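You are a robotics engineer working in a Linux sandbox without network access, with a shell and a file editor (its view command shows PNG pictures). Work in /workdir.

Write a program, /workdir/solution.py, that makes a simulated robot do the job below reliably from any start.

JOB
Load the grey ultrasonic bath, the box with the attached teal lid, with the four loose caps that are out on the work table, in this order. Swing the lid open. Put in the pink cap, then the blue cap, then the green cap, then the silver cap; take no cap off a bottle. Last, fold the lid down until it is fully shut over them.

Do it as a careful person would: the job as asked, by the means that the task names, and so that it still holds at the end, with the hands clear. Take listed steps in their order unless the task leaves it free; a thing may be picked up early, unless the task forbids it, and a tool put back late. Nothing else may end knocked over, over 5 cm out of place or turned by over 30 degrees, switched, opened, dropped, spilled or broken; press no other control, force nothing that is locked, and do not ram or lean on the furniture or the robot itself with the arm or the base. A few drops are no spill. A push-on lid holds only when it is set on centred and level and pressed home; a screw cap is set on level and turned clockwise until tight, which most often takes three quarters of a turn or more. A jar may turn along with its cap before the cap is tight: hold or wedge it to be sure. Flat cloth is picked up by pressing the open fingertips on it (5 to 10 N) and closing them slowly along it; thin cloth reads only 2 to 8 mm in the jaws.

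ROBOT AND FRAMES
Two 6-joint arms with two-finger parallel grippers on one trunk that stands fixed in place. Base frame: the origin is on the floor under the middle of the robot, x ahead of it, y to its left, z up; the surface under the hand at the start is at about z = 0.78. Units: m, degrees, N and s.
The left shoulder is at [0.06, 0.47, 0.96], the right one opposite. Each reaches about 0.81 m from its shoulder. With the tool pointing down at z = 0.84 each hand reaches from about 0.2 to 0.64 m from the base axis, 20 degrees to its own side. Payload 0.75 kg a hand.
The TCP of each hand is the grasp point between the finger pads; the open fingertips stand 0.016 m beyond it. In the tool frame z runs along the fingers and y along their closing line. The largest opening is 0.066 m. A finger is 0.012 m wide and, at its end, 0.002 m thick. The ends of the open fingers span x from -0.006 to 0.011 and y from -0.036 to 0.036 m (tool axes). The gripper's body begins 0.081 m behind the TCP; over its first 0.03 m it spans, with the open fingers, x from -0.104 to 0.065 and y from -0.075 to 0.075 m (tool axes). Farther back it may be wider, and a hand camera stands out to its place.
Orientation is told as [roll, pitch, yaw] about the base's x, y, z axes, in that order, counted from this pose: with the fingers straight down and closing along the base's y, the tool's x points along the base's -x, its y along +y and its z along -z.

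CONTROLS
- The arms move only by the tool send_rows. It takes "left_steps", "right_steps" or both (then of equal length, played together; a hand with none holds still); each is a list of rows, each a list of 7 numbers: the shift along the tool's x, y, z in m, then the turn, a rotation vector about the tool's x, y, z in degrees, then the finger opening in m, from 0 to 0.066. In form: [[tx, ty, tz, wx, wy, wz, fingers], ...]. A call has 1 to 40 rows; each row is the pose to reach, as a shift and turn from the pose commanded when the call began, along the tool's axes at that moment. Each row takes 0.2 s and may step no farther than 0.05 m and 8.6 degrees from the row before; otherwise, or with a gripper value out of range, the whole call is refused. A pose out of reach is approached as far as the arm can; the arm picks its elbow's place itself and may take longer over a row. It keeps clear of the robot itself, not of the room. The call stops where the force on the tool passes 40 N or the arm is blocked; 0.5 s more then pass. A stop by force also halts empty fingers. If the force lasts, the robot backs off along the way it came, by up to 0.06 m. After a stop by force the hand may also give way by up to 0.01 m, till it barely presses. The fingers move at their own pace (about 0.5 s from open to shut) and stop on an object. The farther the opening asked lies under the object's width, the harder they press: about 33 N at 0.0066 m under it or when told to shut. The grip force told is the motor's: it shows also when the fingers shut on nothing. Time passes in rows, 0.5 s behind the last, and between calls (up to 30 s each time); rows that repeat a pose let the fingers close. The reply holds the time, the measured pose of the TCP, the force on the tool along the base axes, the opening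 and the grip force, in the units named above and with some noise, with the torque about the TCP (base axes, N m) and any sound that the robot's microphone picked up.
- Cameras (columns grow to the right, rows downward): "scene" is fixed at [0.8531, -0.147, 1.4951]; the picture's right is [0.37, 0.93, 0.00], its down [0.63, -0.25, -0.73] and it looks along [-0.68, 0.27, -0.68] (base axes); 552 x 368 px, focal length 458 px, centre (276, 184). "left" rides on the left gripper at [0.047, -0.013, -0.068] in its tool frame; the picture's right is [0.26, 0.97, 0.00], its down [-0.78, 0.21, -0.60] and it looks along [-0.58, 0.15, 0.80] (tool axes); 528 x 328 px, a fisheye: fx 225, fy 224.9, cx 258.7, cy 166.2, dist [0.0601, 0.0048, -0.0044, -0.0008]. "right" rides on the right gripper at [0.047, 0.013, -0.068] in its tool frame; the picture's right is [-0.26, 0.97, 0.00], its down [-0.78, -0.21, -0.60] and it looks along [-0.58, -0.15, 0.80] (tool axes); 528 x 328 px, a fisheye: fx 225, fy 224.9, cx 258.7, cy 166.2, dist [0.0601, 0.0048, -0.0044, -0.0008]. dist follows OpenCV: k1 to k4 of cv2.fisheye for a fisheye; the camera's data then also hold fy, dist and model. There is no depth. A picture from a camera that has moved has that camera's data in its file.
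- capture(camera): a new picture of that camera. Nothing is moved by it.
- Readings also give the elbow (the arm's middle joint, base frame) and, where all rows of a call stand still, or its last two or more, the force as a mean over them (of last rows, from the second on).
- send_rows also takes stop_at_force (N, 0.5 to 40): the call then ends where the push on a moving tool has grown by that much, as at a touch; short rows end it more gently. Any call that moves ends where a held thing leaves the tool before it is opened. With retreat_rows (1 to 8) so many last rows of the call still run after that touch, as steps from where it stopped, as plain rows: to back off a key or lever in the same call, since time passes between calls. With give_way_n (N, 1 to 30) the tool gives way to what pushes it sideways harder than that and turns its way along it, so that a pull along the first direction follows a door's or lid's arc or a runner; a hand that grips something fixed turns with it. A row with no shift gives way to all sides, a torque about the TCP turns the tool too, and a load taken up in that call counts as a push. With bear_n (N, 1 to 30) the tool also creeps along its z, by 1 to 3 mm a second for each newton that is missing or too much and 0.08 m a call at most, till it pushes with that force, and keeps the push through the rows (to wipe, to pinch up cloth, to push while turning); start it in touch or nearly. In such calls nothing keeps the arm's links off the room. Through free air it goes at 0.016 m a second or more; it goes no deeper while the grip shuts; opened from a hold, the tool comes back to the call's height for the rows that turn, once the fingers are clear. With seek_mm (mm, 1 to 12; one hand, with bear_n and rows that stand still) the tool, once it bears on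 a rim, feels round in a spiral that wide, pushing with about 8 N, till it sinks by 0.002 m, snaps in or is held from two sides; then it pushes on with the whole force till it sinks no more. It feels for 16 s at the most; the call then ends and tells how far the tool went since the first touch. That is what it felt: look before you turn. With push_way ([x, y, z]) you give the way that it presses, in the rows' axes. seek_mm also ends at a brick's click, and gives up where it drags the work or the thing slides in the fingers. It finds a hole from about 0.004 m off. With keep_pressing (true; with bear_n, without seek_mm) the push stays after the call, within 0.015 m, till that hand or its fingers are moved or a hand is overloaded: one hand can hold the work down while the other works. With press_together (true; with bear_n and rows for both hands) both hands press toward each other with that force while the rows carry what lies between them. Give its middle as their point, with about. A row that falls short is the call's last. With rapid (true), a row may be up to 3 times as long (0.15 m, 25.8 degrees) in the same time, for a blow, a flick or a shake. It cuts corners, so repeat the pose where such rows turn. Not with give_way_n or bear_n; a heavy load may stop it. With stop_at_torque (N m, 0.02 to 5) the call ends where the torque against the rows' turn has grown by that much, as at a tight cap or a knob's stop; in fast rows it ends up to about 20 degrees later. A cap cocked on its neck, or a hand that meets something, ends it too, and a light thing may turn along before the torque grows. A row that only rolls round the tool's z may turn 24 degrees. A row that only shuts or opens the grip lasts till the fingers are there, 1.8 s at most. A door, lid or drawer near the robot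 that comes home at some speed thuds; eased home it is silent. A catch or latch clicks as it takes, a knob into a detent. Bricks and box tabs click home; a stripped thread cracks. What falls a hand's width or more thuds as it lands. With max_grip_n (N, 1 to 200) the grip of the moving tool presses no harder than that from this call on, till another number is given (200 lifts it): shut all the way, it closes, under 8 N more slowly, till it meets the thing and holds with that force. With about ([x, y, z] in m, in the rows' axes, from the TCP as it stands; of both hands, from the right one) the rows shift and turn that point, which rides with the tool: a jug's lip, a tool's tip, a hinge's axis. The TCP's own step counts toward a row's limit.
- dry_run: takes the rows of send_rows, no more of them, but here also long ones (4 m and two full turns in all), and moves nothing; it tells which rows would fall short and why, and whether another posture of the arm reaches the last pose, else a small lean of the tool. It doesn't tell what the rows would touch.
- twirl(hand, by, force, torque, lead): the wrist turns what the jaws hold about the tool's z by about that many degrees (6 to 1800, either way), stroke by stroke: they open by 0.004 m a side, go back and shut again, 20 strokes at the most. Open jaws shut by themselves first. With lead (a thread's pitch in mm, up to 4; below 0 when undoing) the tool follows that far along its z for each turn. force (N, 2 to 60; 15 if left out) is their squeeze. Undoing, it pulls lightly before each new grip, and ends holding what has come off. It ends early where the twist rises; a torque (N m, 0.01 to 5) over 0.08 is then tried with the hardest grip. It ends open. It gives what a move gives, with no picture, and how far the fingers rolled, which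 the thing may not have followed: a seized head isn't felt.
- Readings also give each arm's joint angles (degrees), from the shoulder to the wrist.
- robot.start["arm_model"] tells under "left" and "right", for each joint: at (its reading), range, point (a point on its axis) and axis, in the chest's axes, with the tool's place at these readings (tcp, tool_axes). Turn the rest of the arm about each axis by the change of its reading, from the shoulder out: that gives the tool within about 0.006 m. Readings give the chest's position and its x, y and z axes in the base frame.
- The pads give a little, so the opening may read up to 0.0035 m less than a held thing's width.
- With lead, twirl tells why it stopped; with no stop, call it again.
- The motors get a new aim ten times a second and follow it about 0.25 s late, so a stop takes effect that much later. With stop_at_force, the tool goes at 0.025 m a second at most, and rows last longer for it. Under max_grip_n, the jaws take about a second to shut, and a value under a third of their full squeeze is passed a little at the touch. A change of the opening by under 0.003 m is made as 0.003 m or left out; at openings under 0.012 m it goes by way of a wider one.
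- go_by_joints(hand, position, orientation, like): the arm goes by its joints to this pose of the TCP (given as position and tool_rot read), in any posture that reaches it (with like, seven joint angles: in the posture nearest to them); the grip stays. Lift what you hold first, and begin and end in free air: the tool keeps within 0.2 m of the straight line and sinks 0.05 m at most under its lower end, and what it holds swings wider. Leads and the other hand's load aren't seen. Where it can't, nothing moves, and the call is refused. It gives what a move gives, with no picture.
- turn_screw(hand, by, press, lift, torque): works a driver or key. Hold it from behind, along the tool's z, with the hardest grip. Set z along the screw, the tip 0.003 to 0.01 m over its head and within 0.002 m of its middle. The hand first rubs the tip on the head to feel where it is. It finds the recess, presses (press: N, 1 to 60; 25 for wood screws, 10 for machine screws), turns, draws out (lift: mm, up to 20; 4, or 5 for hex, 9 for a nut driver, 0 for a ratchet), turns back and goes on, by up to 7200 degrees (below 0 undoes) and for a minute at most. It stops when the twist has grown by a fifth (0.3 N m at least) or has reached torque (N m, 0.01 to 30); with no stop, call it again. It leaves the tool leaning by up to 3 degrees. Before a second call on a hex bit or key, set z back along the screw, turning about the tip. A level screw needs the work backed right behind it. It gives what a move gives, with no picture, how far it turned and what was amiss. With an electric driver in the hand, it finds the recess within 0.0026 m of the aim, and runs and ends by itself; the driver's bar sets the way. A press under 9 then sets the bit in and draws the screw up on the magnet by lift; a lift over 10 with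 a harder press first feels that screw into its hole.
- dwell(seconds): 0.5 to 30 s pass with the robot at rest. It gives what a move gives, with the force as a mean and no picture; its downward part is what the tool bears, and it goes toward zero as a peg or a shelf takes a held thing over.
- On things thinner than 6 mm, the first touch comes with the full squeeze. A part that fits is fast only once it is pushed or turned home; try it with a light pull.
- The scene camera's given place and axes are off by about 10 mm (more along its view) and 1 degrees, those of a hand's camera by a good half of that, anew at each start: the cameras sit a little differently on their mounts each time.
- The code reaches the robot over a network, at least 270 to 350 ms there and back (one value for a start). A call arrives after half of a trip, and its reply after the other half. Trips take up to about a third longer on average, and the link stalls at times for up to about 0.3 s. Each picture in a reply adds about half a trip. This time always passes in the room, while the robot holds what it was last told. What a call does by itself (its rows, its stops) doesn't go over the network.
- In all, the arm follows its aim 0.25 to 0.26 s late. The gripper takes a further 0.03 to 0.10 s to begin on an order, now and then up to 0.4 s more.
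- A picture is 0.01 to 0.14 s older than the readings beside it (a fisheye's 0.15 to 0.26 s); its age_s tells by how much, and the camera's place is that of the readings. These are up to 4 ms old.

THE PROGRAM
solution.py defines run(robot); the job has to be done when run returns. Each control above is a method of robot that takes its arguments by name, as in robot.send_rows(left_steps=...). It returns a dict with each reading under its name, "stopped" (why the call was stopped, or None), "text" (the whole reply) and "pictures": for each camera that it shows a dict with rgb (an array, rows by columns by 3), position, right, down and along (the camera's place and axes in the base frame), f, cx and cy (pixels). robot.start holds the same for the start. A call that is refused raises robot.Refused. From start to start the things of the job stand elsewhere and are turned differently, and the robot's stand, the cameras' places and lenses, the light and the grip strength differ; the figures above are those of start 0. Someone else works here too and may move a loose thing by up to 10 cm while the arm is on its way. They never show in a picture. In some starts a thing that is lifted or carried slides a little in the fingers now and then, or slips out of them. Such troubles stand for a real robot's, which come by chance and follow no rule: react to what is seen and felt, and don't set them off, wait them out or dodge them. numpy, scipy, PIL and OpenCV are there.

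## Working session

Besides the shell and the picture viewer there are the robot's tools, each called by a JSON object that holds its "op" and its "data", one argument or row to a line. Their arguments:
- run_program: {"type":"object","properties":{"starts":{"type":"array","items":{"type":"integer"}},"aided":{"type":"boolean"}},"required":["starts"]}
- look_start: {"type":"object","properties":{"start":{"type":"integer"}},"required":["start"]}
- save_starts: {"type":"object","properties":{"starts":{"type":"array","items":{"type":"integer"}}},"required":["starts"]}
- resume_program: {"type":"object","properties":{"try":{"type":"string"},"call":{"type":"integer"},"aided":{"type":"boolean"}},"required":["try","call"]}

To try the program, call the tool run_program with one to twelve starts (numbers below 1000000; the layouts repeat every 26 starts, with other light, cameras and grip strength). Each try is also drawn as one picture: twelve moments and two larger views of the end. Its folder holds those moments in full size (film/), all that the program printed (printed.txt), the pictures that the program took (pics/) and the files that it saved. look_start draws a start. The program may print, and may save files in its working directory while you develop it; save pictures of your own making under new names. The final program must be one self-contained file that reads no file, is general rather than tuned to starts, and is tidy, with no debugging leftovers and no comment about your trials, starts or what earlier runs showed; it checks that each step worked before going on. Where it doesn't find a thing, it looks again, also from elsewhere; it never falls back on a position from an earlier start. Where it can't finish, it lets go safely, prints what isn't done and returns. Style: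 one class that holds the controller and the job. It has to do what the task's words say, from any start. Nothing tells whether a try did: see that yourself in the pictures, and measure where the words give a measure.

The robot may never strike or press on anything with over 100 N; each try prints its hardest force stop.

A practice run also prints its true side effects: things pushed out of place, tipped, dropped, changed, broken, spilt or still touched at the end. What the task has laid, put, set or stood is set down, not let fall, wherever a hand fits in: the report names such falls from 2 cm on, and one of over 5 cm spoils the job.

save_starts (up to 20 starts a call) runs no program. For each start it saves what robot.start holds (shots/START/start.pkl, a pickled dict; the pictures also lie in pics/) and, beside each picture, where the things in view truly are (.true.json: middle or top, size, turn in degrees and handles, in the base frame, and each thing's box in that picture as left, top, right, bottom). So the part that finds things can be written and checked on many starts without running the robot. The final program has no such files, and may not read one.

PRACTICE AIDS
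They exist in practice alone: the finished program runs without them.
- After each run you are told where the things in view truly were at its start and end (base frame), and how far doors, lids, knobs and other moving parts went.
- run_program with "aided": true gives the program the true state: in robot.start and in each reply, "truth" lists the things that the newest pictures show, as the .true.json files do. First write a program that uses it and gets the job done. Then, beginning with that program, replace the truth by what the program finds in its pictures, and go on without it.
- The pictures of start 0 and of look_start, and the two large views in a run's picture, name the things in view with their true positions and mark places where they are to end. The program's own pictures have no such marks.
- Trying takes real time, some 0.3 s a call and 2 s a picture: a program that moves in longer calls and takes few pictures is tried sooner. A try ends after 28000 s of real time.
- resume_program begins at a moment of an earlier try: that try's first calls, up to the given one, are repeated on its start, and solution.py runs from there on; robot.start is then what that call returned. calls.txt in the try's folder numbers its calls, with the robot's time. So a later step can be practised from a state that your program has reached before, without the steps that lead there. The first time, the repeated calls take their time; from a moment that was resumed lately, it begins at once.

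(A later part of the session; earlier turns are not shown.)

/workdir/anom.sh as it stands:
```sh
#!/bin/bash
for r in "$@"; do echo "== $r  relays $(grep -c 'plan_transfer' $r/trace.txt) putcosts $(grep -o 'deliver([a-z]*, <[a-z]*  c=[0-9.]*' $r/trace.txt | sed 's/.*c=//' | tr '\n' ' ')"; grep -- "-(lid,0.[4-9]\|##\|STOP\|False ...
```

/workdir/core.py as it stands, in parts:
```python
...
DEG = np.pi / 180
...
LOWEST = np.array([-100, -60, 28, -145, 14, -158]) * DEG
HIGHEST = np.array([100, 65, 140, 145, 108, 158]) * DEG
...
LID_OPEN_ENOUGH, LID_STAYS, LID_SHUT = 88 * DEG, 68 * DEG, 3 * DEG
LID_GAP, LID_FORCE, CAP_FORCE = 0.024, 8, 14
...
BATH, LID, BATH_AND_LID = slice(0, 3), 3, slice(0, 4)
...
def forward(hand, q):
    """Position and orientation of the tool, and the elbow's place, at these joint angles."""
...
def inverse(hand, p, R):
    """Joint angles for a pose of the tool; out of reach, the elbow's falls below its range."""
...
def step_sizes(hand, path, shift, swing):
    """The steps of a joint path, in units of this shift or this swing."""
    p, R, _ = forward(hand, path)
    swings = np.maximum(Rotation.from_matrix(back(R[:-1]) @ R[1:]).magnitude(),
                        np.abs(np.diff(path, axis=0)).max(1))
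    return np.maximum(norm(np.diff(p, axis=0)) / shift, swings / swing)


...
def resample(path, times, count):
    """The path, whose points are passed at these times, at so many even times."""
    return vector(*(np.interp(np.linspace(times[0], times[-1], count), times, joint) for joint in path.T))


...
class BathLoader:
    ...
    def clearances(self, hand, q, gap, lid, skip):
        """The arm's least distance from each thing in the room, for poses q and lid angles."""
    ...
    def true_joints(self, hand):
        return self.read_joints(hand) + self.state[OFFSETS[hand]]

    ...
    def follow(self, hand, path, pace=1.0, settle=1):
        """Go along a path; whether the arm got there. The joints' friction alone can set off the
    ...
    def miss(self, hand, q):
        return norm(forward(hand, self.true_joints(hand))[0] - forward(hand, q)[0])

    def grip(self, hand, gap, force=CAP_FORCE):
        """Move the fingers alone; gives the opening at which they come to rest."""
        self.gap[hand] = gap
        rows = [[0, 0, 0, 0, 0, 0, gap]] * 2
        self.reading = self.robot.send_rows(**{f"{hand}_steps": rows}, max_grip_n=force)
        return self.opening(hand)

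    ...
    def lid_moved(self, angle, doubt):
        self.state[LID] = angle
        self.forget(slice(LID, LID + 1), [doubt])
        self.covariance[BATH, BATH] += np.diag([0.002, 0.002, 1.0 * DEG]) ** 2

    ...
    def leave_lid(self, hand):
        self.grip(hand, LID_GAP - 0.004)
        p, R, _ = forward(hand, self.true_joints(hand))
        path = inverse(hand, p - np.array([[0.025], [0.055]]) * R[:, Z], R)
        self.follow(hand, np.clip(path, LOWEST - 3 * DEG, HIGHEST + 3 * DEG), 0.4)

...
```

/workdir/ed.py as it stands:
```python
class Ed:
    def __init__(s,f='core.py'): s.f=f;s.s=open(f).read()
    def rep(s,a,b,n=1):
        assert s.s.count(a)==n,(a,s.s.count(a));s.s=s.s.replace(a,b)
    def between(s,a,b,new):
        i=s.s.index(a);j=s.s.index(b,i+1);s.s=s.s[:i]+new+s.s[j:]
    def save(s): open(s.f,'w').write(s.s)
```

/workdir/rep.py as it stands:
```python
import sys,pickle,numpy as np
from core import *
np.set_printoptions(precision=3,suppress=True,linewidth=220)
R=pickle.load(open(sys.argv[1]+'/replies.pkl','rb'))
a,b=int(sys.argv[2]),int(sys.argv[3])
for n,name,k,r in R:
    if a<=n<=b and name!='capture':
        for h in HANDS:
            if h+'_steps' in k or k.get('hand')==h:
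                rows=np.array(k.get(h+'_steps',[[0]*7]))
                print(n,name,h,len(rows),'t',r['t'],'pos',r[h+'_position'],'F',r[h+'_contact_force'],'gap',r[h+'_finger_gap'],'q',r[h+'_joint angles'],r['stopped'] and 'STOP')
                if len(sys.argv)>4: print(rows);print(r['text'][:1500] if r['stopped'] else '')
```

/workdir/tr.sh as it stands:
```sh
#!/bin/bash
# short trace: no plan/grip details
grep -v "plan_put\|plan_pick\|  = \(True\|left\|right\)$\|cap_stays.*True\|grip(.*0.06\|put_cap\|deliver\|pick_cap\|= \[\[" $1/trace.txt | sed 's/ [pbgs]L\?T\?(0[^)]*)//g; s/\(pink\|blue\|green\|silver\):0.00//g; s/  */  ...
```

```bash
cd /workdir && for s in 5 7 10 15 1 4 6; do echo "=== $s"; grep -n "carry_lid\|##\|leave_lid" runs/015_start$s/trace.txt | tail -5 | cut -c1-160; n=$(grep "carry_lid" runs/015_start$s/trace.txt | tail -1 | awk '{print $1}'); python3 rep.py runs/015_start$s $n $((n+5)); done
```

```text
=== 5
36:  41  117.2     carry_lid(left, arr(9, 6), 1.6930)
38:  43  126.7     leave_lid(left)
173: 148  407.0     carry_lid(left, arr(9, 6), -0.0524)
174: 150  417.3          ## heard: thud
176: 150  417.3     leave_lid(left)
148 send_rows left 2 t 407.0 pos [0.5479, 0.0508, 0.9717] F [-24.4, 10.6, 1.2] gap 0.0073 q [23.1, 57.7, 0.0, 45.2, 83.6, 78.1, 156.7] None
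149 send_rows left 25 t 412.9 pos [0.4381, 0.0295, 0.9455] F [10.3, -7.0, 1.7] gap 0.0073 q [39.9, 27.4, 0.0, 84.4, 45.5, 41.9, 119.5] None
150 send_rows left 18 t 417.3 pos [0.433, 0.0285, 0.937] F [4.8, -2.6, -0.7] gap 0.0073 q [42.1, 26.1, 0.0, 87.5, 41.2, 36.1, 119.9] None
151 send_rows left 2 t 418.8 pos [0.4352, 0.0283, 0.9376] F [9.2, -9.5, 0.3] gap 0.0204 q [42.1, 26.1, 0.0, 87.5, 41.0, 35.3, 119.7] None
152 send_rows left 5 t 420.6 pos [0.4297, 0.0629, 0.9807] F [14.1, -12.4, -1.6] gap 0.0204 q [39.3, 18.3, 0.0, 91.3, 39.1, 40.2, 120.3] None
=== 7
28:  40  110.9     carry_lid(right, arr(9, 6), 1.6930)
30:  43  125.2     leave_lid(right)
156: 141  369.4     carry_lid(right, arr(9, 6), -0.0524)
158: 144  388.2     leave_lid(right)
160: 146  391.9          ## heard: thud
141 send_rows right 2 t 369.4 pos [0.3343, -0.0472, 0.9693] F [-4.3, -8.0, 4.2] gap 0.0068 q [70.3, 17.3, 0.0, 125.1, -134.7, 54.7, 58.2] None
142 send_rows right 26 t 375.4 pos [0.3803, -0.0043, 0.9863] F [-6.8, -12.3, 2.1] gap 0.0055 q [62.8, 16.2, 0.0, 101.7, -74.5, 21.9, -16.0] None
143 send_rows right 26 t 381.4 pos [0.4359, 0.03, 0.9426] F [-13.0, -17.8, -3.3] gap 0.0052 q [55.9, 40.1, 0.0, 55.9, -10.5, 58.1, -83.0] None
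144 send_rows right 30 t 388.2 pos [0.4401, 0.0321, 0.9322] F [-16.8, -21.6, -2.8] gap 0.0052 q [55.0, 46.2, 0.0, 45.3, -7.3, 67.6, -85.5] None
145 send_rows right 2 t 389.6 pos [0.4387, 0.0298, 0.926] F [-17.8, -25.4, -4.8] gap 0.0203 q [55.0, 46.8, 0.0, 45.0, -7.3, 68.5, -85.3] None
146 send_rows right 7 t 391.9 pos [0.4269, 0.0177, 0.9787] F [9.3, 11.3, -3.4] gap 0.0203 q [55.4, 41.5, 0.0, 44.7, -7.4, 74.1, -85.3] None
=== 10
215: 165  458.7     carry_lid(right, arr(9, 6), 0.5236)
226: 175  487.6     leave_lid(right)
228: 178  496.0     carry_lid(left, arr(9, 6), -0.0524)
229: 180  500.1          ## heard: thud
231: 180  500.1     leave_lid(left)
178 send_rows right 20 t 496.0 pos [0.28, -0.4194, 1.0999] F [9.3, 2.5, 6.8] gap 0.0201 q [12.8, -24.6, 0.0, 106.5, 0.2, 98.2, 12.6] None
179 send_rows left 5 t 497.9 pos [0.4982, 0.057, 0.9345] F [23.9, -21.0, -1.0] gap 0.0054 q [41.8, 35.7, 0.0, 64.6, 5.6, 55.1, 99.7] None
180 send_rows left 7 t 500.1 pos [0.4958, 0.0579, 0.9289] F [22.2, -20.3, 0.7] gap 0.0054 q [41.5, 35.1, 0.0, 66.9, 7.0, 52.9, 98.6] None
181 send_rows left 2 t 502.4 pos [0.4958, 0.0578, 0.9289] F [2.2, -2.1, 1.1] gap 0.0195 q [41.5, 35.1, 0.0, 66.9, 7.0, 52.9, 98.6] None
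182 send_rows left 5 t 504.2 pos [0.4806, 0.0783, 0.9798] F [18.0, -16.0, -0.4] gap 0.0195 q [41.0, 27.5, 0.0, 70.0, 6.8, 57.2, 98.5] None
=== 15
28:  40  110.6     carry_lid(right, arr(9, 6), 1.6930)
30:  42  119.7     leave_lid(right)
212: 181  447.3     carry_lid(right, arr(9, 6), -0.0524)
214: 183  461.8     leave_lid(right)
215: 184  463.2          ## heard: thud
181 send_rows right 2 t 447.3 pos [0.4972, -0.053, 0.9665] F [-13.4, -7.4, 6.9] gap 0.0056 q [28.2, 57.4, 0.0, 74.2, 126.5, 92.2, -44.3] None
182 send_rows right 31 t 454.4 pos [0.4973, 0.0476, 0.9305] F [-15.0, -12.6, 0.2] gap 0.0053 q [40.6, 49.2, 0.0, 50.6, 45.0, 50.4, 13.8] None
183 send_rows right 33 t 461.8 pos [0.4986, 0.0518, 0.919] F [2.2, 2.8, 4.4] gap 0.0053 q [42.3, 52.2, 0.0, 44.3, 34.8, 53.2, 22.2] None
184 send_rows right 2 t 463.2 pos [0.4975, 0.0502, 0.9155] F [-20.5, -18.8, -0.5] gap 0.0203 q [42.3, 52.4, 0.0, 44.1, 34.2, 54.0, 23.0] None
185 send_rows right 7 t 465.5 pos [0.4907, 0.0083, 0.9529] F [20.3, 17.7, -2.1] gap 0.0203 q [39.3, 41.7, 0.0, 57.1, 37.0, 54.3, 18.4] None
=== 1
28:  42  121.1     carry_lid(right, arr(9, 6), 1.6930)
30:  44  131.0     leave_lid(right)
156: 139  394.7     carry_lid(right, arr(9, 6), -0.0524)
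158: 141  409.1     leave_lid(right)
139 send_rows right 2 t 394.7 pos [0.501, -0.0282, 0.9777] F [-1.1, -1.8, 3.8] gap 0.0073 q [27.5, 57.9, 0.0, 60.3, 109.1, 85.4, -20.0] None
140 send_rows right 36 t 402.9 pos [0.4061, 0.05, 0.939] F [-11.2, -16.9, -4.3] gap 0.0073 q [53.9, 40.9, 0.0, 54.7, 8.9, 59.6, 5.3] None
141 send_rows right 27 t 409.1 pos [0.4045, 0.0517, 0.9336] F [-11.6, -21.4, -0.5] gap 0.0073 q [56.8, 42.3, 0.0, 52.6, -0.9, 61.4, 9.8] None
142 send_rows right 2 t 411.4 pos [0.4045, 0.0516, 0.9336] F [-5.4, -7.8, -3.0] gap 0.0205 q [56.8, 42.3, 0.0, 52.5, -1.0, 61.5, 9.8] None
143 send_rows right 6 t 413.5 pos [0.3897, 0.0334, 0.9828] F [16.0, 23.1, 3.3] gap 0.0205 q [57.0, 35.4, 0.0, 55.4, -0.9, 65.8, 10.0] None
=== 4
28:  42  114.2     carry_lid(right, arr(9, 6), 1.6930)
30:  45  129.2     leave_lid(right)
160: 147  400.7     carry_lid(right, arr(9, 6), -0.0524)
162: 150  420.5     leave_lid(right)
147 send_rows right 2 t 400.7 pos [0.4172, -0.0431, 0.9687] F [-9.7, -8.3, 6.0] gap 0.0077 q [34.7, 41.8, 0.0, 102.3, 132.2, 86.2, -54.4] None
148 send_rows right 27 t 407.1 pos [0.4103, 0.0279, 0.9729] F [-6.1, -8.2, 2.8] gap 0.0077 q [46.2, 26.1, 0.0, 89.1, 71.3, 28.9, -6.6] None
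149 send_rows right 27 t 413.3 pos [0.4102, 0.0682, 0.9356] F [-13.1, -23.0, -3.5] gap 0.0077 q [58.6, 41.9, 0.0, 55.0, -6.6, 53.3, 57.1] None
150 send_rows right 32 t 420.5 pos [0.4109, 0.0713, 0.932] F [-1.1, -4.5, 7.3] gap 0.0077 q [60.7, 47.4, 0.0, 44.5, -13.2, 63.7, 59.3] None
151 send_rows right 2 t 422.3 pos [0.4108, 0.0718, 0.9329] F [8.2, 14.1, 4.4] gap 0.0197 q [60.7, 47.4, 0.0, 44.4, -13.2, 63.7, 59.3] None
152 send_rows right 7 t 424.6 pos [0.3901, 0.0557, 0.9845] F [10.7, 19.9, -0.1] gap 0.0197 q [61.9, 39.2, 0.0, 49.7, -13.7, 66.4, 60.0] None
=== 6
28:  40  114.5     carry_lid(left, arr(9, 6), 1.6930)
30:  43  127.4     leave_lid(left)
160: 138  379.8     carry_lid(left, arr(9, 6), -0.0524)
162: 141  396.1     leave_lid(left)
138 send_rows left 2 t 379.8 pos [0.4076, 0.1077, 0.9729] F [1.6, -0.2, -1.8] gap 0.007 q [25.3, 38.7, 0.0, 106.3, 115.7, 94.1, -53.4] None
139 send_rows left 22 t 385.0 pos [0.3965, 0.0353, 0.9745] F [-4.9, 7.8, 2.8] gap 0.0049 q [38.6, 21.5, 0.0, 93.2, 62.8, 46.9, -5.4] None
140 send_rows left 21 t 390.0 pos [0.3963, -0.0054, 0.9334] F [-12.7, 18.1, -3.0] gap 0.0053 q [54.1, 37.7, 0.0, 59.1, 1.9, 67.7, 45.3] None
141 send_rows left 26 t 396.1 pos [0.3968, -0.0079, 0.9278] F [-14.7, 24.4, -1.5] gap 0.0053 q [56.5, 43.2, 0.0, 49.5, -5.1, 76.9, 49.0] None
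142 send_rows left 2 t 397.5 pos [0.3958, -0.0082, 0.9232] F [-14.8, 23.9, -4.6] gap 0.0203 q [56.7, 43.9, 0.0, 49.1, -5.2, 77.3, 49.0] None
143 send_rows left 7 t 399.8 pos [0.3868, -0.001, 0.9765] F [0.0, 1.2, -9.2] gap 0.0203 q [57.0, 40.8, 0.0, 44.5, -5.0, 85.2, 48.5] None
```

```bash
cd /workdir && cp core.py old/core_v2.py && python3 - <<'E'
from ed import Ed
e=Ed()
e.rep('''        for _ in range(3):
            now = self.true_joints(hand)
            if not arrived or self.miss(hand, path[-1]) < tolerance:
''','''        for slack in (0, 0, 0.001, 0.002, 0.004):
            now = self.true_joints(hand)
            if not arrived or self.miss(hand, path[-1]) < tolerance + slack:
''')
e.between('    def leave_lid(self, hand):','    def swing_lid','''    def leave_lid(self, hand):
        """Let go of the lid and draw back; over a shut lid the fingers open as far as there is room."""
        p, R, _ = forward(hand, self.true_joints(hand))
        path = inverse(hand, p - np.array([[0], [0.025], [0.055]]) * R[:, Z], R)
        gaps = [gap for gap in (0.026, 0.032, 0.038) if self.state[LID] < LID_SHUT
                and self.clearances(hand, path, gap, np.zeros(3), ("bar",)).min() > 0.004]
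        self.grip(hand, max(gaps, default=LID_GAP - 0.004))
        self.follow(hand, np.clip(path[1:], LOWEST - 3 * DEG, HIGHEST + 3 * DEG), 0.4)

    def carry_lid(self, hand, path, end):
        """Swing the held lid along a path, and ease it through the last degrees to its end."""
        degrees = max(round(abs(end - self.state[LID]) / DEG), 14)
        path = resample(path, np.arange(len(path)), degrees + 1)
        gentle = step_sizes(hand, path[-11:], *ROW).sum() / 35 if end < LID_SHUT else 0.2
        arrived = (self.follow(hand, path[2:-10], 0.4, settle=0)
                   and self.follow(hand, path[-10:], gentle))
        self.lid_moved(max(end, 0), (5 if arrived else 40) * DEG)
        return arrived

''')
e.rep("step_sizes(hand, path, 0.036, 7.5 * DEG) / speeds","step_sizes(hand, path, *ROW) / speeds")
e.rep("DOWN = np.diag([-1.0, 1.0, -1.0])\n","# The shift and the swing of a row at full pace.\nROW = (0.036, 7.5 * DEG)\nDOWN = np.diag([-1.0, 1.0, -1.0])\n")
e.save()
E
cat smoke.py | head -40; python3 -c "import core"
```

```text
from replay import *
L,v=restore('runs/014_start24',19,True)
for h in HANDS: L.command[h]=L.read_joints(h)
o,A=lid_pose(L.state);c=o+(LID_CENTRE+LID_HALF*SQUARE)@A.T
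for h in HANDS:
    tried=[]
    for k in range(5):
        m=L.plan_view(h,c,0.22,tried);tried.append(m.path[0]);p,R,_=forward(h,m.path[0]);print(h,round(m.cost,1),(m.path[0]/DEG).round(),lid_slant(L.state,p+R@L.mounts[h]).round(2))
```

{"op": "run_program", "data": {
  "starts": [16,17,18,19,20,21,22,23,25,1040,5033,77777],
  "aided": false
}}

```text
start 16: the program ran to its end; ended at 502 s after 177 calls; force stops 3, the hardest at 40 N; side effects: none; picture: runs/016_start16/film.png
truly, at the start (base frame, m): bath lid middle [0.404, -0.028, 0.903], turned to -0.0 degrees (shut 0.0, open 100.0); spray cap middle [0.49, 0.1, 0.794], turned -90.0 degrees; spray cap middle [0.45, -0.2, 0.794], turned -90.0 degrees; spray cap middle [0.41, 0.1, 0.794], turned -90.0 degrees; roll-on cap middle [0.38, -0.2, 0.794], turned -90.0 degrees; ultrasonic bath middle [0.404, -0.023, 0.842], turned -8.0 degrees; bath start button middle [0.437, -0.091, 0.836], slid to -0.0 (shut 0.0, open 0.003); ultrasonic bath cord middle [0.554, -0.128, 0.791]
truly, at the end (base frame, m): bath lid middle [0.404, -0.028, 0.903], turned to -0.0 degrees (shut 0.0, open 100.0); bath top [0.404, -0.026, 0.835], turned -8.0 degrees
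truly, parts that move: bath lid turns from 0 (shut) to 100 (open) degrees: -0 at the start, -0 to 100 on the way, -0 at the end; bath start button slides from 0 (shut) to 3 (open) mm: -0 at the start, -0 to -0 on the way, -0 at the end
stopped 127 stopped in row 5 (right hand): the force on the tool passed its limit at 40 N (the reading
stopped 128 stopped in row 6 (right hand): the force on the tool passed its limit at 40 N (the reading
stopped 129 stopped in row 7 (right hand): the force on the tool passed its limit at 40 N (the reading
The four caps are in the bath and its lid is shut.
calls 177 t 502.1 real 734 cpu 51 {'go_by_joints': 7, 'send_rows': 582, 'capture': 87}

start 17: the program ran to its end; ended at 519 s after 194 calls; force stops 0; side effects: none; picture: runs/016_start17/film.png
truly, at the start (base frame, m): bath lid middle [0.483, -0.04, 0.903], turned to -0.0 degrees (shut 0.0, open 100.0); spray cap middle [0.49, 0.1, 0.794], turned -90.0 degrees; spray cap middle [0.45, -0.2, 0.794], turned -90.0 degrees; spray cap middle [0.41, 0.1, 0.794], turned -90.0 degrees; roll-on cap middle [0.38, -0.2, 0.794], turned -90.0 degrees; bath start button middle [0.495, -0.11, 0.836], slid to -0.0 (shut 0.0, open 0.003); ultrasonic bath middle [0.485, -0.035, 0.842], turned -26.0 degrees; ultrasonic bath cord middle [0.585, -0.158, 0.791]
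truly, at the end (base frame, m): bath lid middle [0.484, -0.038, 0.903], turned to -0.0 degrees (shut 0.0, open 100.0); bath top [0.484, -0.036, 0.835], turned -24.0 degrees
truly, parts that move: bath lid turns from 0 (shut) to 100 (open) degrees: -0 at the start, -0 to 100 on the way, -0 at the end; bath start button slides from 0 (shut) to 3 (open) mm: -0 at the start, -0 to -0 on the way, -0 at the end
The four caps are in the bath and its lid is shut.
calls 194 t 519.0 real 842 cpu 47 {'go_by_joints': 6, 'send_rows': 697, 'capture': 86}

start 18: the program ran to its end; ended at 413 s after 146 calls; force stops 0; side effects: none; picture: runs/016_start18/film.png
truly, at the start (base frame, m): bath lid middle [0.449, 0.008, 0.903], turned to -0.0 degrees (shut 0.0, open 100.0); spray cap middle [0.49, 0.15, 0.794], turned -90.0 degrees; spray cap middle [0.448, -0.15, 0.794], turned -90.0 degrees; spray cap middle [0.41, 0.15, 0.794], turned -90.0 degrees; roll-on cap middle [0.38, -0.15, 0.794], turned -90.0 degrees; bath start button middle [0.377, 0.002, 0.836], slid to -0.0 (shut 0.0, open 0.003); ultrasonic bath middle [0.453, 0.005, 0.842], turned -121.0 degrees; ultrasonic bath cord middle [0.499, -0.227, 0.794]
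truly, at the end (base frame, m): bath lid middle [0.448, 0.008, 0.903], turned to -0.0 degrees (shut 0.0, open 100.0); spray cap middle [0.477, 0.021, 0.849], turned -40.0 degrees; bath top [0.45, 0.007, 0.835], turned -121.0 degrees; spray cap middle [0.441, 0.002, 0.849], turned 133.0 degrees; spray cap middle [0.44, -0.034, 0.849], turned -124.0 degrees; roll-on cap middle [0.455, 0.052, 0.849], turned 145.0 degrees; ultrasonic bath cord middle [0.499, -0.227, 0.794]
truly, parts that move: bath lid turns from 0 (shut) to 100 (open) degrees: -0 at the start, -0 to 100 on the way, -0 at the end; bath start button slides from 0 (shut) to 3 (open) mm: -0 at the start, -0 to -0 on the way, -0 at the end
The four caps are in the bath and its lid is shut.
calls 146 t 412.6 real 737 cpu 37 {'go_by_joints': 6, 'send_rows': 614, 'capture': 77}

start 19: the program ran to its end; ended at 425 s after 157 calls; force stops 0; side effects: none; picture: runs/016_start19/film.png
truly, at the start (base frame, m): bath lid middle [0.394, -0.059, 0.903], turned to -0.0 degrees (shut 0.0, open 100.0); spray cap middle [0.49, 0.1, 0.794], turned -90.0 degrees; spray cap middle [0.45, -0.2, 0.794], turned -90.0 degrees; spray cap middle [0.41, 0.1, 0.794], turned -90.0 degrees; roll-on cap middle [0.38, -0.2, 0.794], turned -90.0 degrees; bath start button middle [0.324, -0.076, 0.836], slid to -0.0 (shut 0.0, open 0.003); ultrasonic bath middle [0.399, -0.061, 0.842], turned -113.0 degrees; ultrasonic bath cord middle [0.479, -0.284, 0.793]
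truly, at the end (base frame, m): bath lid middle [0.394, -0.059, 0.903], turned to -0.0 degrees (shut 0.0, open 100.0); spray cap middle [0.421, -0.05, 0.849], turned 0.0 degrees; spray cap middle [0.401, -0.096, 0.849], turned 175.0 degrees; spray cap middle [0.402, -0.027, 0.849], turned -30.0 degrees; ultrasonic bath cord middle [0.479, -0.284, 0.793]; bath start button middle [0.325, -0.076, 0.836], slid to -0.0 (shut 0.0, open 0.003)
truly, parts that move: bath lid turns from 0 (shut) to 100 (open) degrees: -0 at the start, -0 to 100 on the way, -0 at the end; bath start button slides from 0 (shut) to 3 (open) mm: -0 at the start, -0 to -0 on the way, -0 at the end
The four caps are in the bath and its lid is shut.
calls 157 t 424.8 real 667 cpu 44 {'go_by_joints': 6, 'send_rows': 529, 'capture': 83}

start 20: the program ran to its end; ended at 502 s after 185 calls; force stops 0; side effects: none; picture: runs/016_start20/film.png
truly, at the start (base frame, m): bath lid middle [0.416, 0.094, 0.903], turned to -0.0 degrees (shut 0.0, open 100.0); spray cap middle [0.54, 0.2, 0.794], turned -90.0 degrees; spray cap middle [0.495, -0.1, 0.794], turned -68.0 degrees; spray cap middle [0.46, 0.2, 0.794], turned -90.0 degrees; roll-on cap middle [0.43, -0.1, 0.794], turned -90.0 degrees; bath start button middle [0.374, 0.152, 0.836], slid to -0.0 (shut 0.0, open 0.003); ultrasonic bath middle [0.416, 0.089, 0.842], turned -180.0 degrees; ultrasonic bath cord middle [0.495, -0.087, 0.79]
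truly, at the end (base frame, m): bath lid middle [0.416, 0.093, 0.903], turned to -0.0 degrees (shut 0.0, open 100.0); spray cap middle [0.389, 0.073, 0.849], turned -66.0 degrees; bath top [0.416, 0.091, 0.835], turned -180.0 degrees; spray cap middle [0.443, 0.075, 0.849], turned 97.0 degrees; spray cap middle [0.397, 0.101, 0.849], turned 71.0 degrees; roll-on cap middle [0.456, 0.111, 0.849], turned 115.0 degrees; bath start button middle [0.374, 0.151, 0.836], slid to -0.0 (shut 0.0, open 0.003); ultrasonic bath middle [0.416, 0.088, 0.842], turned -180.0 degrees
truly, parts that move: bath lid turns from 0 (shut) to 100 (open) degrees: -0 at the start, -0 to 100 on the way, -0 at the end; bath start button slides from 0 (shut) to 3 (open) mm: -0 at the start, -0 to -0 on the way, -0 at the end
The four caps are in the bath and its lid is shut.
calls 185 t 501.4 real 783 cpu 49 {'go_by_joints': 5, 'send_rows': 635, 'capture': 90}

start 21: the program ran to its end; ended at 389 s after 138 calls; force stops 0; side effects: none; picture: runs/016_start21/film.png
truly, at the start (base frame, m): bath lid middle [0.495, -0.028, 0.903], turned to -0.0 degrees (shut 0.0, open 100.0); spray cap middle [0.49, 0.1, 0.794], turned -90.0 degrees; spray cap middle [0.449, -0.2, 0.794], turned -89.0 degrees; spray cap middle [0.41, 0.1, 0.794], turned -90.0 degrees; roll-on cap middle [0.38, -0.2, 0.794], turned -90.0 degrees; ultrasonic bath middle [0.498, -0.031, 0.842], turned -138.0 degrees; ultrasonic bath cord middle [0.497, -0.264, 0.792]
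truly, at the end (base frame, m): bath lid middle [0.495, -0.03, 0.903], turned to -0.0 degrees (shut 0.0, open 100.0); spray cap middle [0.517, -0.026, 0.849], turned -117.0 degrees; bath top [0.496, -0.031, 0.835], turned -140.0 degrees; spray cap middle [0.472, -0.029, 0.849], turned 153.0 degrees; spray cap middle [0.481, -0.069, 0.849], turned -27.0 degrees; roll-on cap middle [0.523, 0.013, 0.849], turned 92.0 degrees; ultrasonic bath cord middle [0.495, -0.265, 0.792]
truly, parts that move: bath lid turns from 0 (shut) to 100 (open) degrees: -0 at the start, -0 to 100 on the way, -0 at the end; bath start button slides from 0 (shut) to 3 (open) mm: -0 at the start, -0 to -0 on the way, -0 at the end
The four caps are in the bath and its lid is shut.
calls 138 t 388.5 real 637 cpu 34 {'go_by_joints': 6, 'send_rows': 516, 'capture': 78}

start 22: the program ran to its end; ended at 665 s after 251 calls; force stops 0; side effects: none; picture: runs/016_start22/film.png
truly, at the start (base frame, m): bath lid middle [0.408, -0.045, 0.903], turned to -0.0 degrees (shut 0.0, open 100.0); spray cap middle [0.49, 0.1, 0.794], turned -90.0 degrees; spray cap middle [0.45, -0.2, 0.794], turned -90.0 degrees; spray cap middle [0.41, 0.1, 0.794], turned -90.0 degrees; roll-on cap middle [0.38, -0.2, 0.794], turned -90.0 degrees; bath start button middle [0.373, 0.017, 0.836], slid to -0.0 (shut 0.0, open 0.003); ultrasonic bath middle [0.408, -0.05, 0.842], turned 173.0 degrees; ultrasonic bath cord middle [0.443, -0.212, 0.791]
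truly, at the end (base frame, m): bath lid middle [0.4, -0.119, 0.961], turned to 100.0 degrees (shut 0.0, open 100.0); spray cap middle [0.439, -0.068, 0.849], turned -109.0 degrees; bath top [0.408, -0.047, 0.835], turned 173.0 degrees; spray cap middle [0.382, -0.033, 0.849], turned 101.0 degrees; spray cap middle [0.387, -0.061, 0.849], turned -43.0 degrees; roll-on cap middle [0.428, -0.039, 0.849], turned 114.0 degrees; ultrasonic bath cord middle [0.443, -0.212, 0.791]
truly, parts that move: bath lid turns from 0 (shut) to 100 (open) degrees: -0 at the start, -0 to 100 on the way, 100 at the end; bath start button slides from 0 (shut) to 3 (open) mm: -0 at the start, -0 to -0 on the way, -0 at the end
Stopped: the silver cap could not be brought into the tank. Not done: put in the silver cap, check the load, shut the lid, clear the hands.
calls 251 t 665.0 real 1027 cpu 128 {'go_by_joints': 6, 'send_rows': 738, 'capture': 147}

start 23: the program ran to its end; ended at 483 s after 183 calls; force stops 0; side effects: none; picture: runs/016_start23/film.png
truly, at the start (base frame, m): bath lid middle [0.435, -0.038, 0.903], turned to -0.0 degrees (shut 0.0, open 100.0); spray cap middle [0.49, 0.15, 0.794], turned -90.0 degrees; spray cap middle [0.45, -0.15, 0.794], turned -90.0 degrees; spray cap middle [0.41, 0.15, 0.794], turned -90.0 degrees; roll-on cap middle [0.38, -0.15, 0.794], turned -90.0 degrees; bath start button middle [0.404, 0.026, 0.836], slid to -0.0 (shut 0.0, open 0.003); ultrasonic bath middle [0.434, -0.043, 0.842], turned 170.0 degrees; ultrasonic bath cord middle [0.468, -0.151, 0.796]
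truly, at the end (base frame, m): bath lid middle [0.435, -0.038, 0.903], turned to -0.0 degrees (shut 0.0, open 100.0); ultrasonic bath cord middle [0.468, -0.151, 0.796]
truly, parts that move: bath lid turns from 0 (shut) to 100 (open) degrees: -0 at the start, -0 to 100 on the way, -0 at the end; bath start button slides from 0 (shut) to 3 (open) mm: -0 at the start, -0 to -0 on the way, -0 at the end
The four caps are in the bath and its lid is shut.
calls 183 t 482.5 real 764 cpu 58 {'go_by_joints': 7, 'send_rows': 589, 'capture': 105}

start 25: the program ran to its end; ended at 388 s after 143 calls; force stops 0; side effects: none; picture: runs/016_start25/film.png
truly, at the start (base frame, m): bath lid middle [0.399, 0.014, 0.903], turned to -0.0 degrees (shut 0.0, open 100.0); spray cap middle [0.49, 0.15, 0.794], turned -90.0 degrees; spray cap middle [0.45, -0.15, 0.794], turned -90.0 degrees; spray cap middle [0.41, 0.15, 0.794], turned -90.0 degrees; roll-on cap middle [0.38, -0.15, 0.794], turned -90.0 degrees; bath start button middle [0.388, -0.057, 0.836], slid to -0.0 (shut 0.0, open 0.003); ultrasonic bath middle [0.402, 0.017, 0.842], turned -44.0 degrees; ultrasonic bath cord middle [0.578, -0.096, 0.791]
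truly, at the end (base frame, m): bath lid middle [0.399, 0.014, 0.903], turned to -0.0 degrees (shut 0.0, open 100.0); bath top [0.4, 0.015, 0.835], turned -44.0 degrees
truly, parts that move: bath lid turns from 0 (shut) to 100 (open) degrees: -0 at the start, -0 to 100 on the way, -0 at the end; bath start button slides from 0 (shut) to 3 (open) mm: -0 at the start, -0 to -0 on the way, -0 at the end
The four caps are in the bath and its lid is shut.
calls 143 t 387.9 real 699 cpu 34 {'go_by_joints': 6, 'send_rows': 574, 'capture': 82}

start 1040: the program ran to its end; ended at 407 s after 145 calls; force stops 0; side effects: none; picture: runs/016_start1040/film.png
truly, at the start (base frame, m): bath lid middle [0.43, 0.023, 0.903], turned to -0.0 degrees (shut 0.0, open 100.0); spray cap middle [0.49, 0.2, 0.794], turned -90.0 degrees; spray cap middle [0.45, -0.1, 0.794], turned -90.0 degrees; spray cap middle [0.41, 0.2, 0.794], turned -90.0 degrees; roll-on cap middle [0.38, -0.1, 0.794], turned -90.0 degrees; bath start button middle [0.458, -0.043, 0.836], slid to -0.0 (shut 0.0, open 0.003); ultrasonic bath middle [0.431, 0.028, 0.842], turned -12.0 degrees; ultrasonic bath cord middle [0.584, -0.042, 0.791]
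truly, at the end (base frame, m): bath lid middle [0.43, 0.024, 0.903], turned to -0.0 degrees (shut 0.0, open 100.0); bath top [0.43, 0.025, 0.835], turned -12.0 degrees
truly, parts that move: bath lid turns from 0 (shut) to 100 (open) degrees: -0 at the start, -0 to 100 on the way, -0 at the end; bath start button slides from 0 (shut) to 3 (open) mm: -0 at the start, -0 to -0 on the way, -0 at the end
The four caps are in the bath and its lid is shut.
calls 145 t 406.6 real 686 cpu 40 {'go_by_joints': 7, 'send_rows': 548, 'capture': 86}

start 5033: the program ran to its end; ended at 484 s after 186 calls; force stops 0; side effects: none; picture: runs/016_start5033/film.png
truly, at the start (base frame, m): bath lid middle [0.506, 0.031, 0.903], turned to -0.0 degrees (shut 0.0, open 100.0); spray cap middle [0.54, 0.15, 0.794], turned -90.0 degrees; spray cap middle [0.5, -0.15, 0.794], turned -90.0 degrees; spray cap middle [0.46, 0.15, 0.794], turned -90.0 degrees; roll-on cap middle [0.43, -0.15, 0.794], turned -90.0 degrees; bath start button middle [0.458, 0.084, 0.836], slid to -0.0 (shut 0.0, open 0.003); ultrasonic bath middle [0.506, 0.026, 0.842], turned -174.0 degrees; ultrasonic bath cord middle [0.518, -0.158, 0.792]
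truly, at the end (base frame, m): bath lid middle [0.506, 0.03, 0.903], turned to -0.0 degrees (shut 0.0, open 100.0); spray cap middle [0.539, 0.016, 0.849], turned -81.0 degrees; bath top [0.506, 0.029, 0.835], turned -174.0 degrees; spray cap middle [0.486, 0.007, 0.849], turned 45.0 degrees; spray cap middle [0.486, 0.043, 0.849], turned -84.0 degrees; roll-on cap middle [0.517, 0.028, 0.849], turned -22.0 degrees
truly, parts that move: bath lid turns from 0 (shut) to 100 (open) degrees: -0 at the start, -0 to 96.8 on the way, -0 at the end; bath start button slides from 0 (shut) to 3 (open) mm: -0 at the start, -0 to -0 on the way, -0 at the end
181 heard: thud
The four caps are in the bath and its lid is shut.
calls 186 t 484.2 real 815 cpu 43 {'go_by_joints': 5, 'send_rows': 674, 'capture': 89}

start 77777: the program ran to its end; ended at 450 s after 160 calls; force stops 3, the hardest at 40 N; side effects: none; picture: runs/016_start77777/film.png
truly, at the start (base frame, m): bath lid middle [0.428, 0.048, 0.903], turned to -0.0 degrees (shut 0.0, open 100.0); spray cap middle [0.49, 0.15, 0.794], turned -90.0 degrees; spray cap middle [0.45, -0.151, 0.794], turned -90.0 degrees; spray cap middle [0.41, 0.15, 0.794], turned -90.0 degrees; roll-on cap middle [0.38, -0.15, 0.794], turned -90.0 degrees; bath start button middle [0.38, 0.101, 0.836], slid to -0.0 (shut 0.0, open 0.003); ultrasonic bath middle [0.428, 0.043, 0.842], turned -174.0 degrees; ultrasonic bath cord middle [0.457, -0.142, 0.791]
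truly, at the end (base frame, m): bath lid middle [0.428, 0.048, 0.903], turned to -0.0 degrees (shut 0.0, open 100.0); spray cap middle [0.397, 0.026, 0.849], turned -111.0 degrees; bath top [0.428, 0.046, 0.835], turned -174.0 degrees; spray cap middle [0.416, 0.058, 0.849], turned -126.0 degrees; spray cap middle [0.461, 0.032, 0.849], turned -103.0 degrees; roll-on cap middle [0.429, 0.032, 0.849], turned -126.0 degrees; bath start button middle [0.38, 0.101, 0.836], slid to -0.0 (shut 0.0, open 0.003)
truly, parts that move: bath lid turns from 0 (shut) to 100 (open) degrees: -0 at the start, -0 to 100 on the way, -0 at the end; bath start button slides from 0 (shut) to 3 (open) mm: -0 at the start, -0 to -0 on the way, -0 at the end
stopped 126 stopped in row 37 (left hand): the force on the tool passed its limit at 40 N (the reading
stopped 127 stopped in row 7 (left hand): the force on the tool passed its limit at 40 N (the readings
stopped 128 stopped in row 13 (left hand): the force on the tool passed its limit at 40 N (the reading
The four caps are in the bath and its lid is shut.
calls 160 t 449.4 real 688 cpu 36 {'go_by_joints': 8, 'send_rows': 567, 'capture': 73}
```

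```bash
cd /workdir && ./tr.sh runs/016_start22 230 | sed -n '/load_cap(silver/,$p' | head -90
```

```text
 108 279.3 load_cap(silver)
 109 284.9 plan_transfer(silver, True) = [<right c=1.4 [-1.996, 0.124, -0.007, 0.0]>, <right c=8.8 [-0.033, -0.016, 0.005, 1.536, -0.063, -0.195, 0.92]>] [2.7s]
 111 293.5 look[31] right ['silver'] bath(0.4064,-0.0406,174.3) lid 100.1 | -None +(silver,0.62,0.8) silver:0.69
 112 296.5 reach right -> True calls 1 miss [ 0.3 -0.1 1.2]
 113 296.5 look[32] right [] bath(0.4064,-0.0406,174.3) lid 100.1 | -None silver:0.25
 114 296.5 look[33] right [] bath(0.4064,-0.0406,174.3) lid 100.1 | -None silver:0.27
 114 296.5 cap_stays(silver, right) = False [1.5s]
 115 300.5 find_cap(silver)
 116 300.5 look[34] scene ['blue', 'green'] bath(0.4064,-0.0406,174.3) lid 100.1 | -(lid,0.6,11.0) pink:0.23 +(blue,0.54,0.5) blue:0.72 +(green,0.54,0.0) green:0.83
 118 307.1 look[35] right [] bath(0.4064,-0.0406,174.3) lid 100.1 | -(lid,0.18,2.6) silver:0.50
 120 310.2 look[36] right ['lid', 'silver'] bath(0.4063,-0.0405,174.2) lid 100.1 | +(lid,0.24,4.0) +(silver,0.96,0.3) silver:0.55
 121 317.4 plan_transfer(silver, True) = [<right c=2.7 [-1.075, 0.278, 0.0, 0.002]>, <right c=9.2 [-0.027, -0.014, 0.007, 1.467, -0.089, -0.084, 0.226]>] [2.8s]
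 123 325.0 look[37] right ['silver'] bath(0.4063,-0.0404,174.2) lid 100.1 | -None +(silver,0.67,0.0) silver:0.91
 123 325.0 cap_stays(silver, right) = False [0.4s]
 124 330.7 plan_transfer(silver, True) = [<right c=0.9 [-2.016, 0.133, -0.021, 0.104]>, <right c=7.2 [-0.035, -0.014, 0.004, 1.55, -0.037, -0.164, 0.0]>] [2.7s]
 126 339.3 look[38] right ['silver'] bath(0.4063,-0.0404,174.3) lid 100.1 | -None +(silver,0.58,0.5) silver:0.57
 127 342.3 reach right -> True calls 1 miss [-0.3 0.9 0.6]
 128 342.3 look[39] right [] bath(0.4063,-0.0404,174.3) lid 100.1 | -None silver:0.24
 129 342.3 look[40] right [] bath(0.4063,-0.0404,174.3) lid 100.1 | -None silver:0.23
 129 342.3 cap_stays(silver, right) = False [1.5s]
 130 346.2 find_cap(silver)
 131 346.2 look[41] scene ['blue', 'green'] bath(0.4063,-0.0405,174.3) lid 100.1 | -(lid,0.46,8.8) pink:0.22 +(blue,0.5,0.2) blue:0.59 +(green,0.62,0.0) green:0.83
 133 350.4 look[42] right [] bath(0.4063,-0.0405,174.3) lid 100.1 | -(lid,0.18,1.5) silver:0.44
 135 353.6 look[43] right ['lid'] bath(0.4063,-0.0404,174.2) lid 100.1 | +(lid,0.24,3.4) silver:0.49
 137 357.0 look[44] right [] bath(0.4063,-0.0404,174.2) lid 100.1 | -(lid,0.15,0.3) silver:0.41
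 139 360.7 look[45] right ['lid'] bath(0.4066,-0.0403,174.3) lid 100.0 | +(lid,0.33,7.5) silver:0.35
 141 364.1 look[46] right [] bath(0.4066,-0.0403,174.3) lid 100.0 | -(lid,0.14,0.1) silver:0.25
 143 368.2 look[47] right ['lid', 'silver'] bath(0.4068,-0.0402,174.3) lid 100.0 | +(lid,0.21,1.1) +(silver,1.0,0.3) silver:0.57
 144 375.2 plan_transfer(silver, True) = [<right c=0.7 [-1.995, 0.132, -0.008, 0.001]>, <right c=8.0 [-0.027, -0.013, 0.005, 1.551, -0.043, -0.169, 0.476]>] [2.7s]
 146 383.8 look[48] right ['silver'] bath(0.4070,-0.0401,174.3) lid 99.9 | -None +(silver,0.71,2.4) silver:0.70
 147 386.8 reach right -> True calls 1 miss [-0.2 0.2 0.5]
 148 386.8 look[49] right [] bath(0.4070,-0.0401,174.3) lid 99.9 | -None silver:0.24
 149 386.8 look[50] right [] bath(0.4070,-0.0401,174.3) lid 99.9 | -None silver:0.26
 149 386.8 cap_stays(silver, right) = False [1.5s]
 150 390.8 find_cap(silver)
 151 390.8 look[51] scene ['blue', 'green'] bath(0.4070,-0.0401,174.3) lid 99.9 | -(lid,0.53,7.5) pink:0.23 +(blue,0.54,0.2) blue:0.74 +(green,0.58,0.0) green:0.82
 153 396.4 look[52] right [] bath(0.4070,-0.0401,174.3) lid 99.9 | -(lid,0.19,3.0) silver:0.42
 155 399.7 look[53] right ['lid', 'silver'] bath(0.4070,-0.0400,174.3) lid 99.9 | +(lid,0.22,4.5) +(silver,1.0,0.1) silver:0.60
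 156 407.2 plan_transfer(silver, True) = [<right c=2.7 [0.234, 0.254, -0.001, 0.0]>, <right c=11.0 [-0.036, -0.015, 0.011, 1.542, -0.064, -0.189, 0.33]>] [2.8s]
 158 414.9 look[54] right ['silver'] bath(0.4070,-0.0400,174.3) lid 100.0 | -None +(silver,0.96,0.2) silver:0.92
 158 414.9 cap_stays(silver, right) = False [0.4s]
 159 420.4 plan_transfer(silver, True) = [<right c=1.3 [-2.009, 0.131, -0.021, 0.188]>, <right c=8.4 [-0.023, -0.02, 0.006, 1.47, -0.127, -0.041, 0.059]>] [2.5s]
 161 429.3 look[55] right ['silver'] bath(0.4070,-0.0400,174.3) lid 99.9 | -None +(silver,0.67,4.7) silver:0.52
 162 432.3 reach right -> True calls 1 miss [-0.6 -1.8 -0.4]
 163 432.3 look[56] right [] bath(0.4070,-0.0400,174.3) lid 99.9 | -None silver:0.25
 164 432.3 look[57] right [] bath(0.4070,-0.0400,174.3) lid 99.9 | -None silver:0.26
 164 432.3 cap_stays(silver, right) = False [1.6s]
 165 436.5 find_cap(silver)
 166 436.5 look[58] scene ['blue', 'green'] bath(0.4070,-0.0400,174.3) lid 99.9 | -(lid,0.54,7.4) pink:0.21 +(blue,0.5,0.1) blue:0.63 +(green,0.58,0.0) green:0.82
 168 441.5 look[59] right ['lid'] bath(0.4070,-0.0400,174.3) lid 99.9 | +(lid,0.21,1.8) silver:0.47
 170 444.7 look[60] right ['lid'] bath(0.4069,-0.0400,174.3) lid 99.9 | +(lid,0.22,0.8) silver:0.49
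 172 447.9 look[61] right ['lid', 'silver'] bath(0.4069,-0.0400,174.3) lid 99.9 | +(lid,0.22,0.9) +(silver,1.0,0.3) silver:0.56
 173 455.1 plan_transfer(silver, True) = [<right c=2.7 [-0.846, 0.283, -0.0, 0.0]>, <right c=10.6 [-0.046, -0.01, 0.006, 1.655, 0.064, -0.314, 0.119]>] [2.8s]
 175 462.5 look[62] right ['silver'] bath(0.4069,-0.0400,174.3) lid 99.9 | -None +(silver,0.75,0.1) silver:0.83
 175 462.5 cap_stays(silver, right) = False [0.3s]
 176 468.7 plan_transfer(silver, True) = [<right c=1.0 [-1.996, 0.104, -0.02, 0.103]>, <right c=8.1 [-0.032, -0.016, 0.003, 1.544, -0.063, -0.166, 0.661]>] [2.6s]
 178 476.8 look[63] right ['silver'] bath(0.4069,-0.0400,174.3) lid 99.9 | -None +(silver,0.88,2.4) silver:0.53
 179 479.8 reach right -> True calls 1 miss [-0.3 0.4 -1. ]
 180 479.8 look[64] right [] bath(0.4069,-0.0400,174.3) lid 99.9 | -None silver:0.24
 181 479.8 look[65] right [] bath(0.4069,-0.0400,174.3) lid 99.9 | -None silver:0.30
 181 479.8 cap_stays(silver, right) = False [1.3s]
 182 483.6 find_cap(silver)
 183 483.6 look[66] scene ['blue', 'green'] bath(0.4069,-0.0400,174.3) lid 99.9 | -(lid,0.46,6.6) pink:0.24 +(blue,0.54,0.0) blue:0.67 +(green,0.54,0.0) green:0.81
 185 490.0 look[67] right ['lid'] bath(0.4068,-0.0400,174.3) lid 99.9 | +(lid,0.21,1.8) silver:0.51
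 187 493.2 look[68] right [] bath(0.4068,-0.0400,174.3) lid 99.9 | -(lid,0.15,0.8) silver:0.47
 189 496.6 look[69] right ['lid', 'silver'] bath(0.4068,-0.0400,174.3) lid 99.9 | +(lid,0.24,0.8) +(silver,1.0,0.0) silver:0.59
 190 503.6 plan_transfer(silver, True) = [<right c=0.9 [-2.014, 0.138, -0.012, 0.097]>, <right c=8.0 [-0.038, -0.017, 0.002, 1.551, -0.073, -0.17, 0.228]>] [2.5s]
 192 512.0 look[70] right ['silver'] bath(0.4070,-0.0400,174.3) lid 99.9 | -None +(silver,0.67,4.0) silver:0.59
 193 515.0 reach right -> True calls 1 miss [0.8 0. 0.9]
 194 515.0 look[71] right [] bath(0.4070,-0.0400,174.3) lid 99.9 | -None silver:0.25
 195 515.0 look[72] right [] bath(0.4070,-0.0400,174.3) lid 99.9 | -None silver:0.25
 195 515.0 cap_stays(silver, right) = False [1.6s]
 196 519.0 find_cap(silver)
 197 519.0 look[73] scene ['blue', 'green'] bath(0.4070,-0.0400,174.3) lid 99.9 | -(lid,0.51,7.4) pink:0.23 +(blue,0.46,0.0) blue:0.65 +(green,0.58,0.0) green:0.84
 199 524.2 look[74] right [] bath(0.4070,-0.0400,174.3) lid 99.9 | -(lid,0.19,1.5) silver:0.43
 201 527.5 look[75] right ['lid'] bath(0.4070,-0.0399,174.3) lid 99.9 | +(lid,0.24,3.1) silver:0.48
 203 531.0 look[76] right ['lid'] bath(0.4070,-0.0399,174.3) lid 99.9 | +(lid,0.21,0.6) silver:0.35
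 205 534.8 look[77] right ['lid'] bath(0.4070,-0.0399,174.3) lid 99.9 | +(lid,0.26,3.4) silver:0.42
 207 538.5 look[78] right [] bath(0.4070,-0.0399,174.3) lid 99.9 | -(lid,0.18,0.1) silver:0.28
 209 542.9 look[79] right ['silver'] bath(0.4070,-0.0399,174.3) lid 99.9 | -(lid,0.11,0.5) +(silver,0.75,0.2) silver:0.58
 210 550.2 plan_transfer(silver, True) = [<right c=2.8 [0.235, 0.354, 0.01, 0.0]>, <right c=9.8 [-0.026, -0.022, 0.008, 1.458, -0.18, -0.001, 0.276]>] [2.8s]
 212 558.9 look[80] right ['silver'] bath(0.4070,-0.0399,174.3) lid 99.9 | -None +(silver,0.62,0.8) silver:0.93
 212 558.9 cap_stays(silver, right) = False [0.4s]
 213 565.1 plan_transfer(silver, True) = [<right c=0.8 [-2.017, 0.125, -0.019, 0.055]>, <right c=7.7 [-0.026, -0.012, 0.002, 1.471, -0.041, -0.121, 0.031]>] [2.5s]
 215 573.3 look[81] right ['silver'] bath(0.4070,-0.0399,174.3) lid 99.9 | -None +(silver,0.67,1.0) silver:0.62
 216 576.3 reach right -> True calls 1 miss [-0.4 0.4 -1.8]
 217 576.3 look[82] right [] bath(0.4070,-0.0399,174.3) lid 99.9 | -None silver:0.27
 218 576.3 look[83] right [] bath(0.4070,-0.0399,174.3) lid 99.9 | -None silver:0.26
 218 576.3 cap_stays(silver, right) = False [1.5s]
 219 580.3 find_cap(silver)
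```

```bash
cd /workdir && ./anom.sh runs/016_start{16,17,18,19,20,21,23,25,1040,5033,77777} | cut -c1-150
```

```text
== runs/016_start16  relays 5 putcosts 10.9 2.0 11.6 4.2 9.3 
 50 142.8 look[16] scene ['blue', 'green', 'pink'] bath(0.3996,-0.0262,-8.4) lid 97.0 | -(lid,0.49,6.5) +(pink,0.96,0.1) pink:0.78 +(blue,1.0,0.3) blu
 116 325.9 look[30] left ['green'] bath(0.4003,-0.0288,-8.4) lid 98.3 | -(lid,0.49,1.2) +(green,1.0,0.1) green:0.78 
 127 364.9 !! STOPPED send_rows: stopped in row 5 (right hand): the force on the tool passed its limit at 40 N (the readings are from after the stop);
 128 366.8 !! STOPPED send_rows: stopped in row 6 (right hand): the force on the tool passed its limit at 40 N (the readings are from after the stop);
 129 369.1 !! STOPPED send_rows: stopped in row 7 (right hand): the force on the tool passed its limit at 40 N (the readings are from after the stop);
 129 369.1 = False
== runs/016_start17  relays 6 putcosts 0.1 1.6 4.4 13.6 0.0 17.3 
 47 134.5 look[16] scene ['blue', 'green'] bath(0.4774,-0.0375,-26.6) lid 97.0 | -(lid,0.78,3.6) pink:0.15 +(blue,0.92,0.1) blue:0.79 +(green,0.92,0.2
 124 344.8 look[33] right ['blue'] bath(0.4827,-0.0399,-25.4) lid 100.2 | -(lid,0.53,4.4) pink:0.43 -(blue,0.29,2.1) +(blue,0.54,0.1) blue:0.71 
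== runs/016_start18  relays 4 putcosts 2.1 8.3 9.3 12.7 
 47 130.0 look[16] scene ['blue', 'green', 'pink'] bath(0.4497,0.0093,-121.0) lid 97.0 | -(lid,0.6,2.2) +(pink,1.0,0.1) pink:0.77 +(blue,0.83,0.2) blu
== runs/016_start19  relays 5 putcosts 2.1 2.3 0.6 6.6 7.4 
 46 128.2 look[16] scene ['green', 'pink'] bath(0.3986,-0.0615,-112.7) lid 97.0 | -(lid,0.88,2.4) +(pink,1.0,0.0) pink:0.72 +(green,0.75,0.0) green:0.
== runs/016_start20  relays 7 putcosts 1.3 2.0 2.9 7.5 5.9 6.3 
 134 353.4 cap_stays(silver, left) = False [0.3s]
== runs/016_start21  relays 4 putcosts 8.0 9.1 9.7 14.8 
 45 129.4 look[16] scene ['blue', 'green', 'pink'] bath(0.4963,-0.0316,-138.5) lid 97.0 | -(lid,0.71,5.2) +(pink,1.0,0.1) pink:0.79 +(blue,0.67,0.3) b
== runs/016_start23  relays 5 putcosts 3.9 13.3 6.5 11.9 
 120 311.7 cap_stays(silver, left) = False [1.4s]
 120 311.7 find_cap(silver)
== runs/016_start25  relays 4 putcosts 2.8 5.4 7.4 15.7 
== runs/016_start1040  relays 4 putcosts 6.5 3.1 7.6 18.2 
 45 134.8 look[16] scene ['blue', 'green', 'pink'] bath(0.4280,0.0259,-12.3) lid 97.0 | -(lid,0.53,2.9) +(pink,0.92,0.0) pink:0.75 +(blue,0.88,0.5) bl
== runs/016_start5033  relays 6 putcosts 2.4 0.1 2.7 12.3 0.2 20.4 
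 181 472.2 ## heard: thud
== runs/016_start77777  relays 4 putcosts 1.3 15.2 2.1 11.8 
 126 352.6 !! STOPPED send_rows: stopped in row 37 (left hand): the force on the tool passed its limit at 40 N (the readings are from after the stop);
 127 354.8 !! STOPPED send_rows: stopped in row 7 (left hand): the force on the tool passed its limit at 40 N (the readings are from after the stop); 
 128 358.1 !! STOPPED send_rows: stopped in row 13 (left hand): the force on the tool passed its limit at 40 N (the readings are from after the stop);
 128 358.1 = False
```

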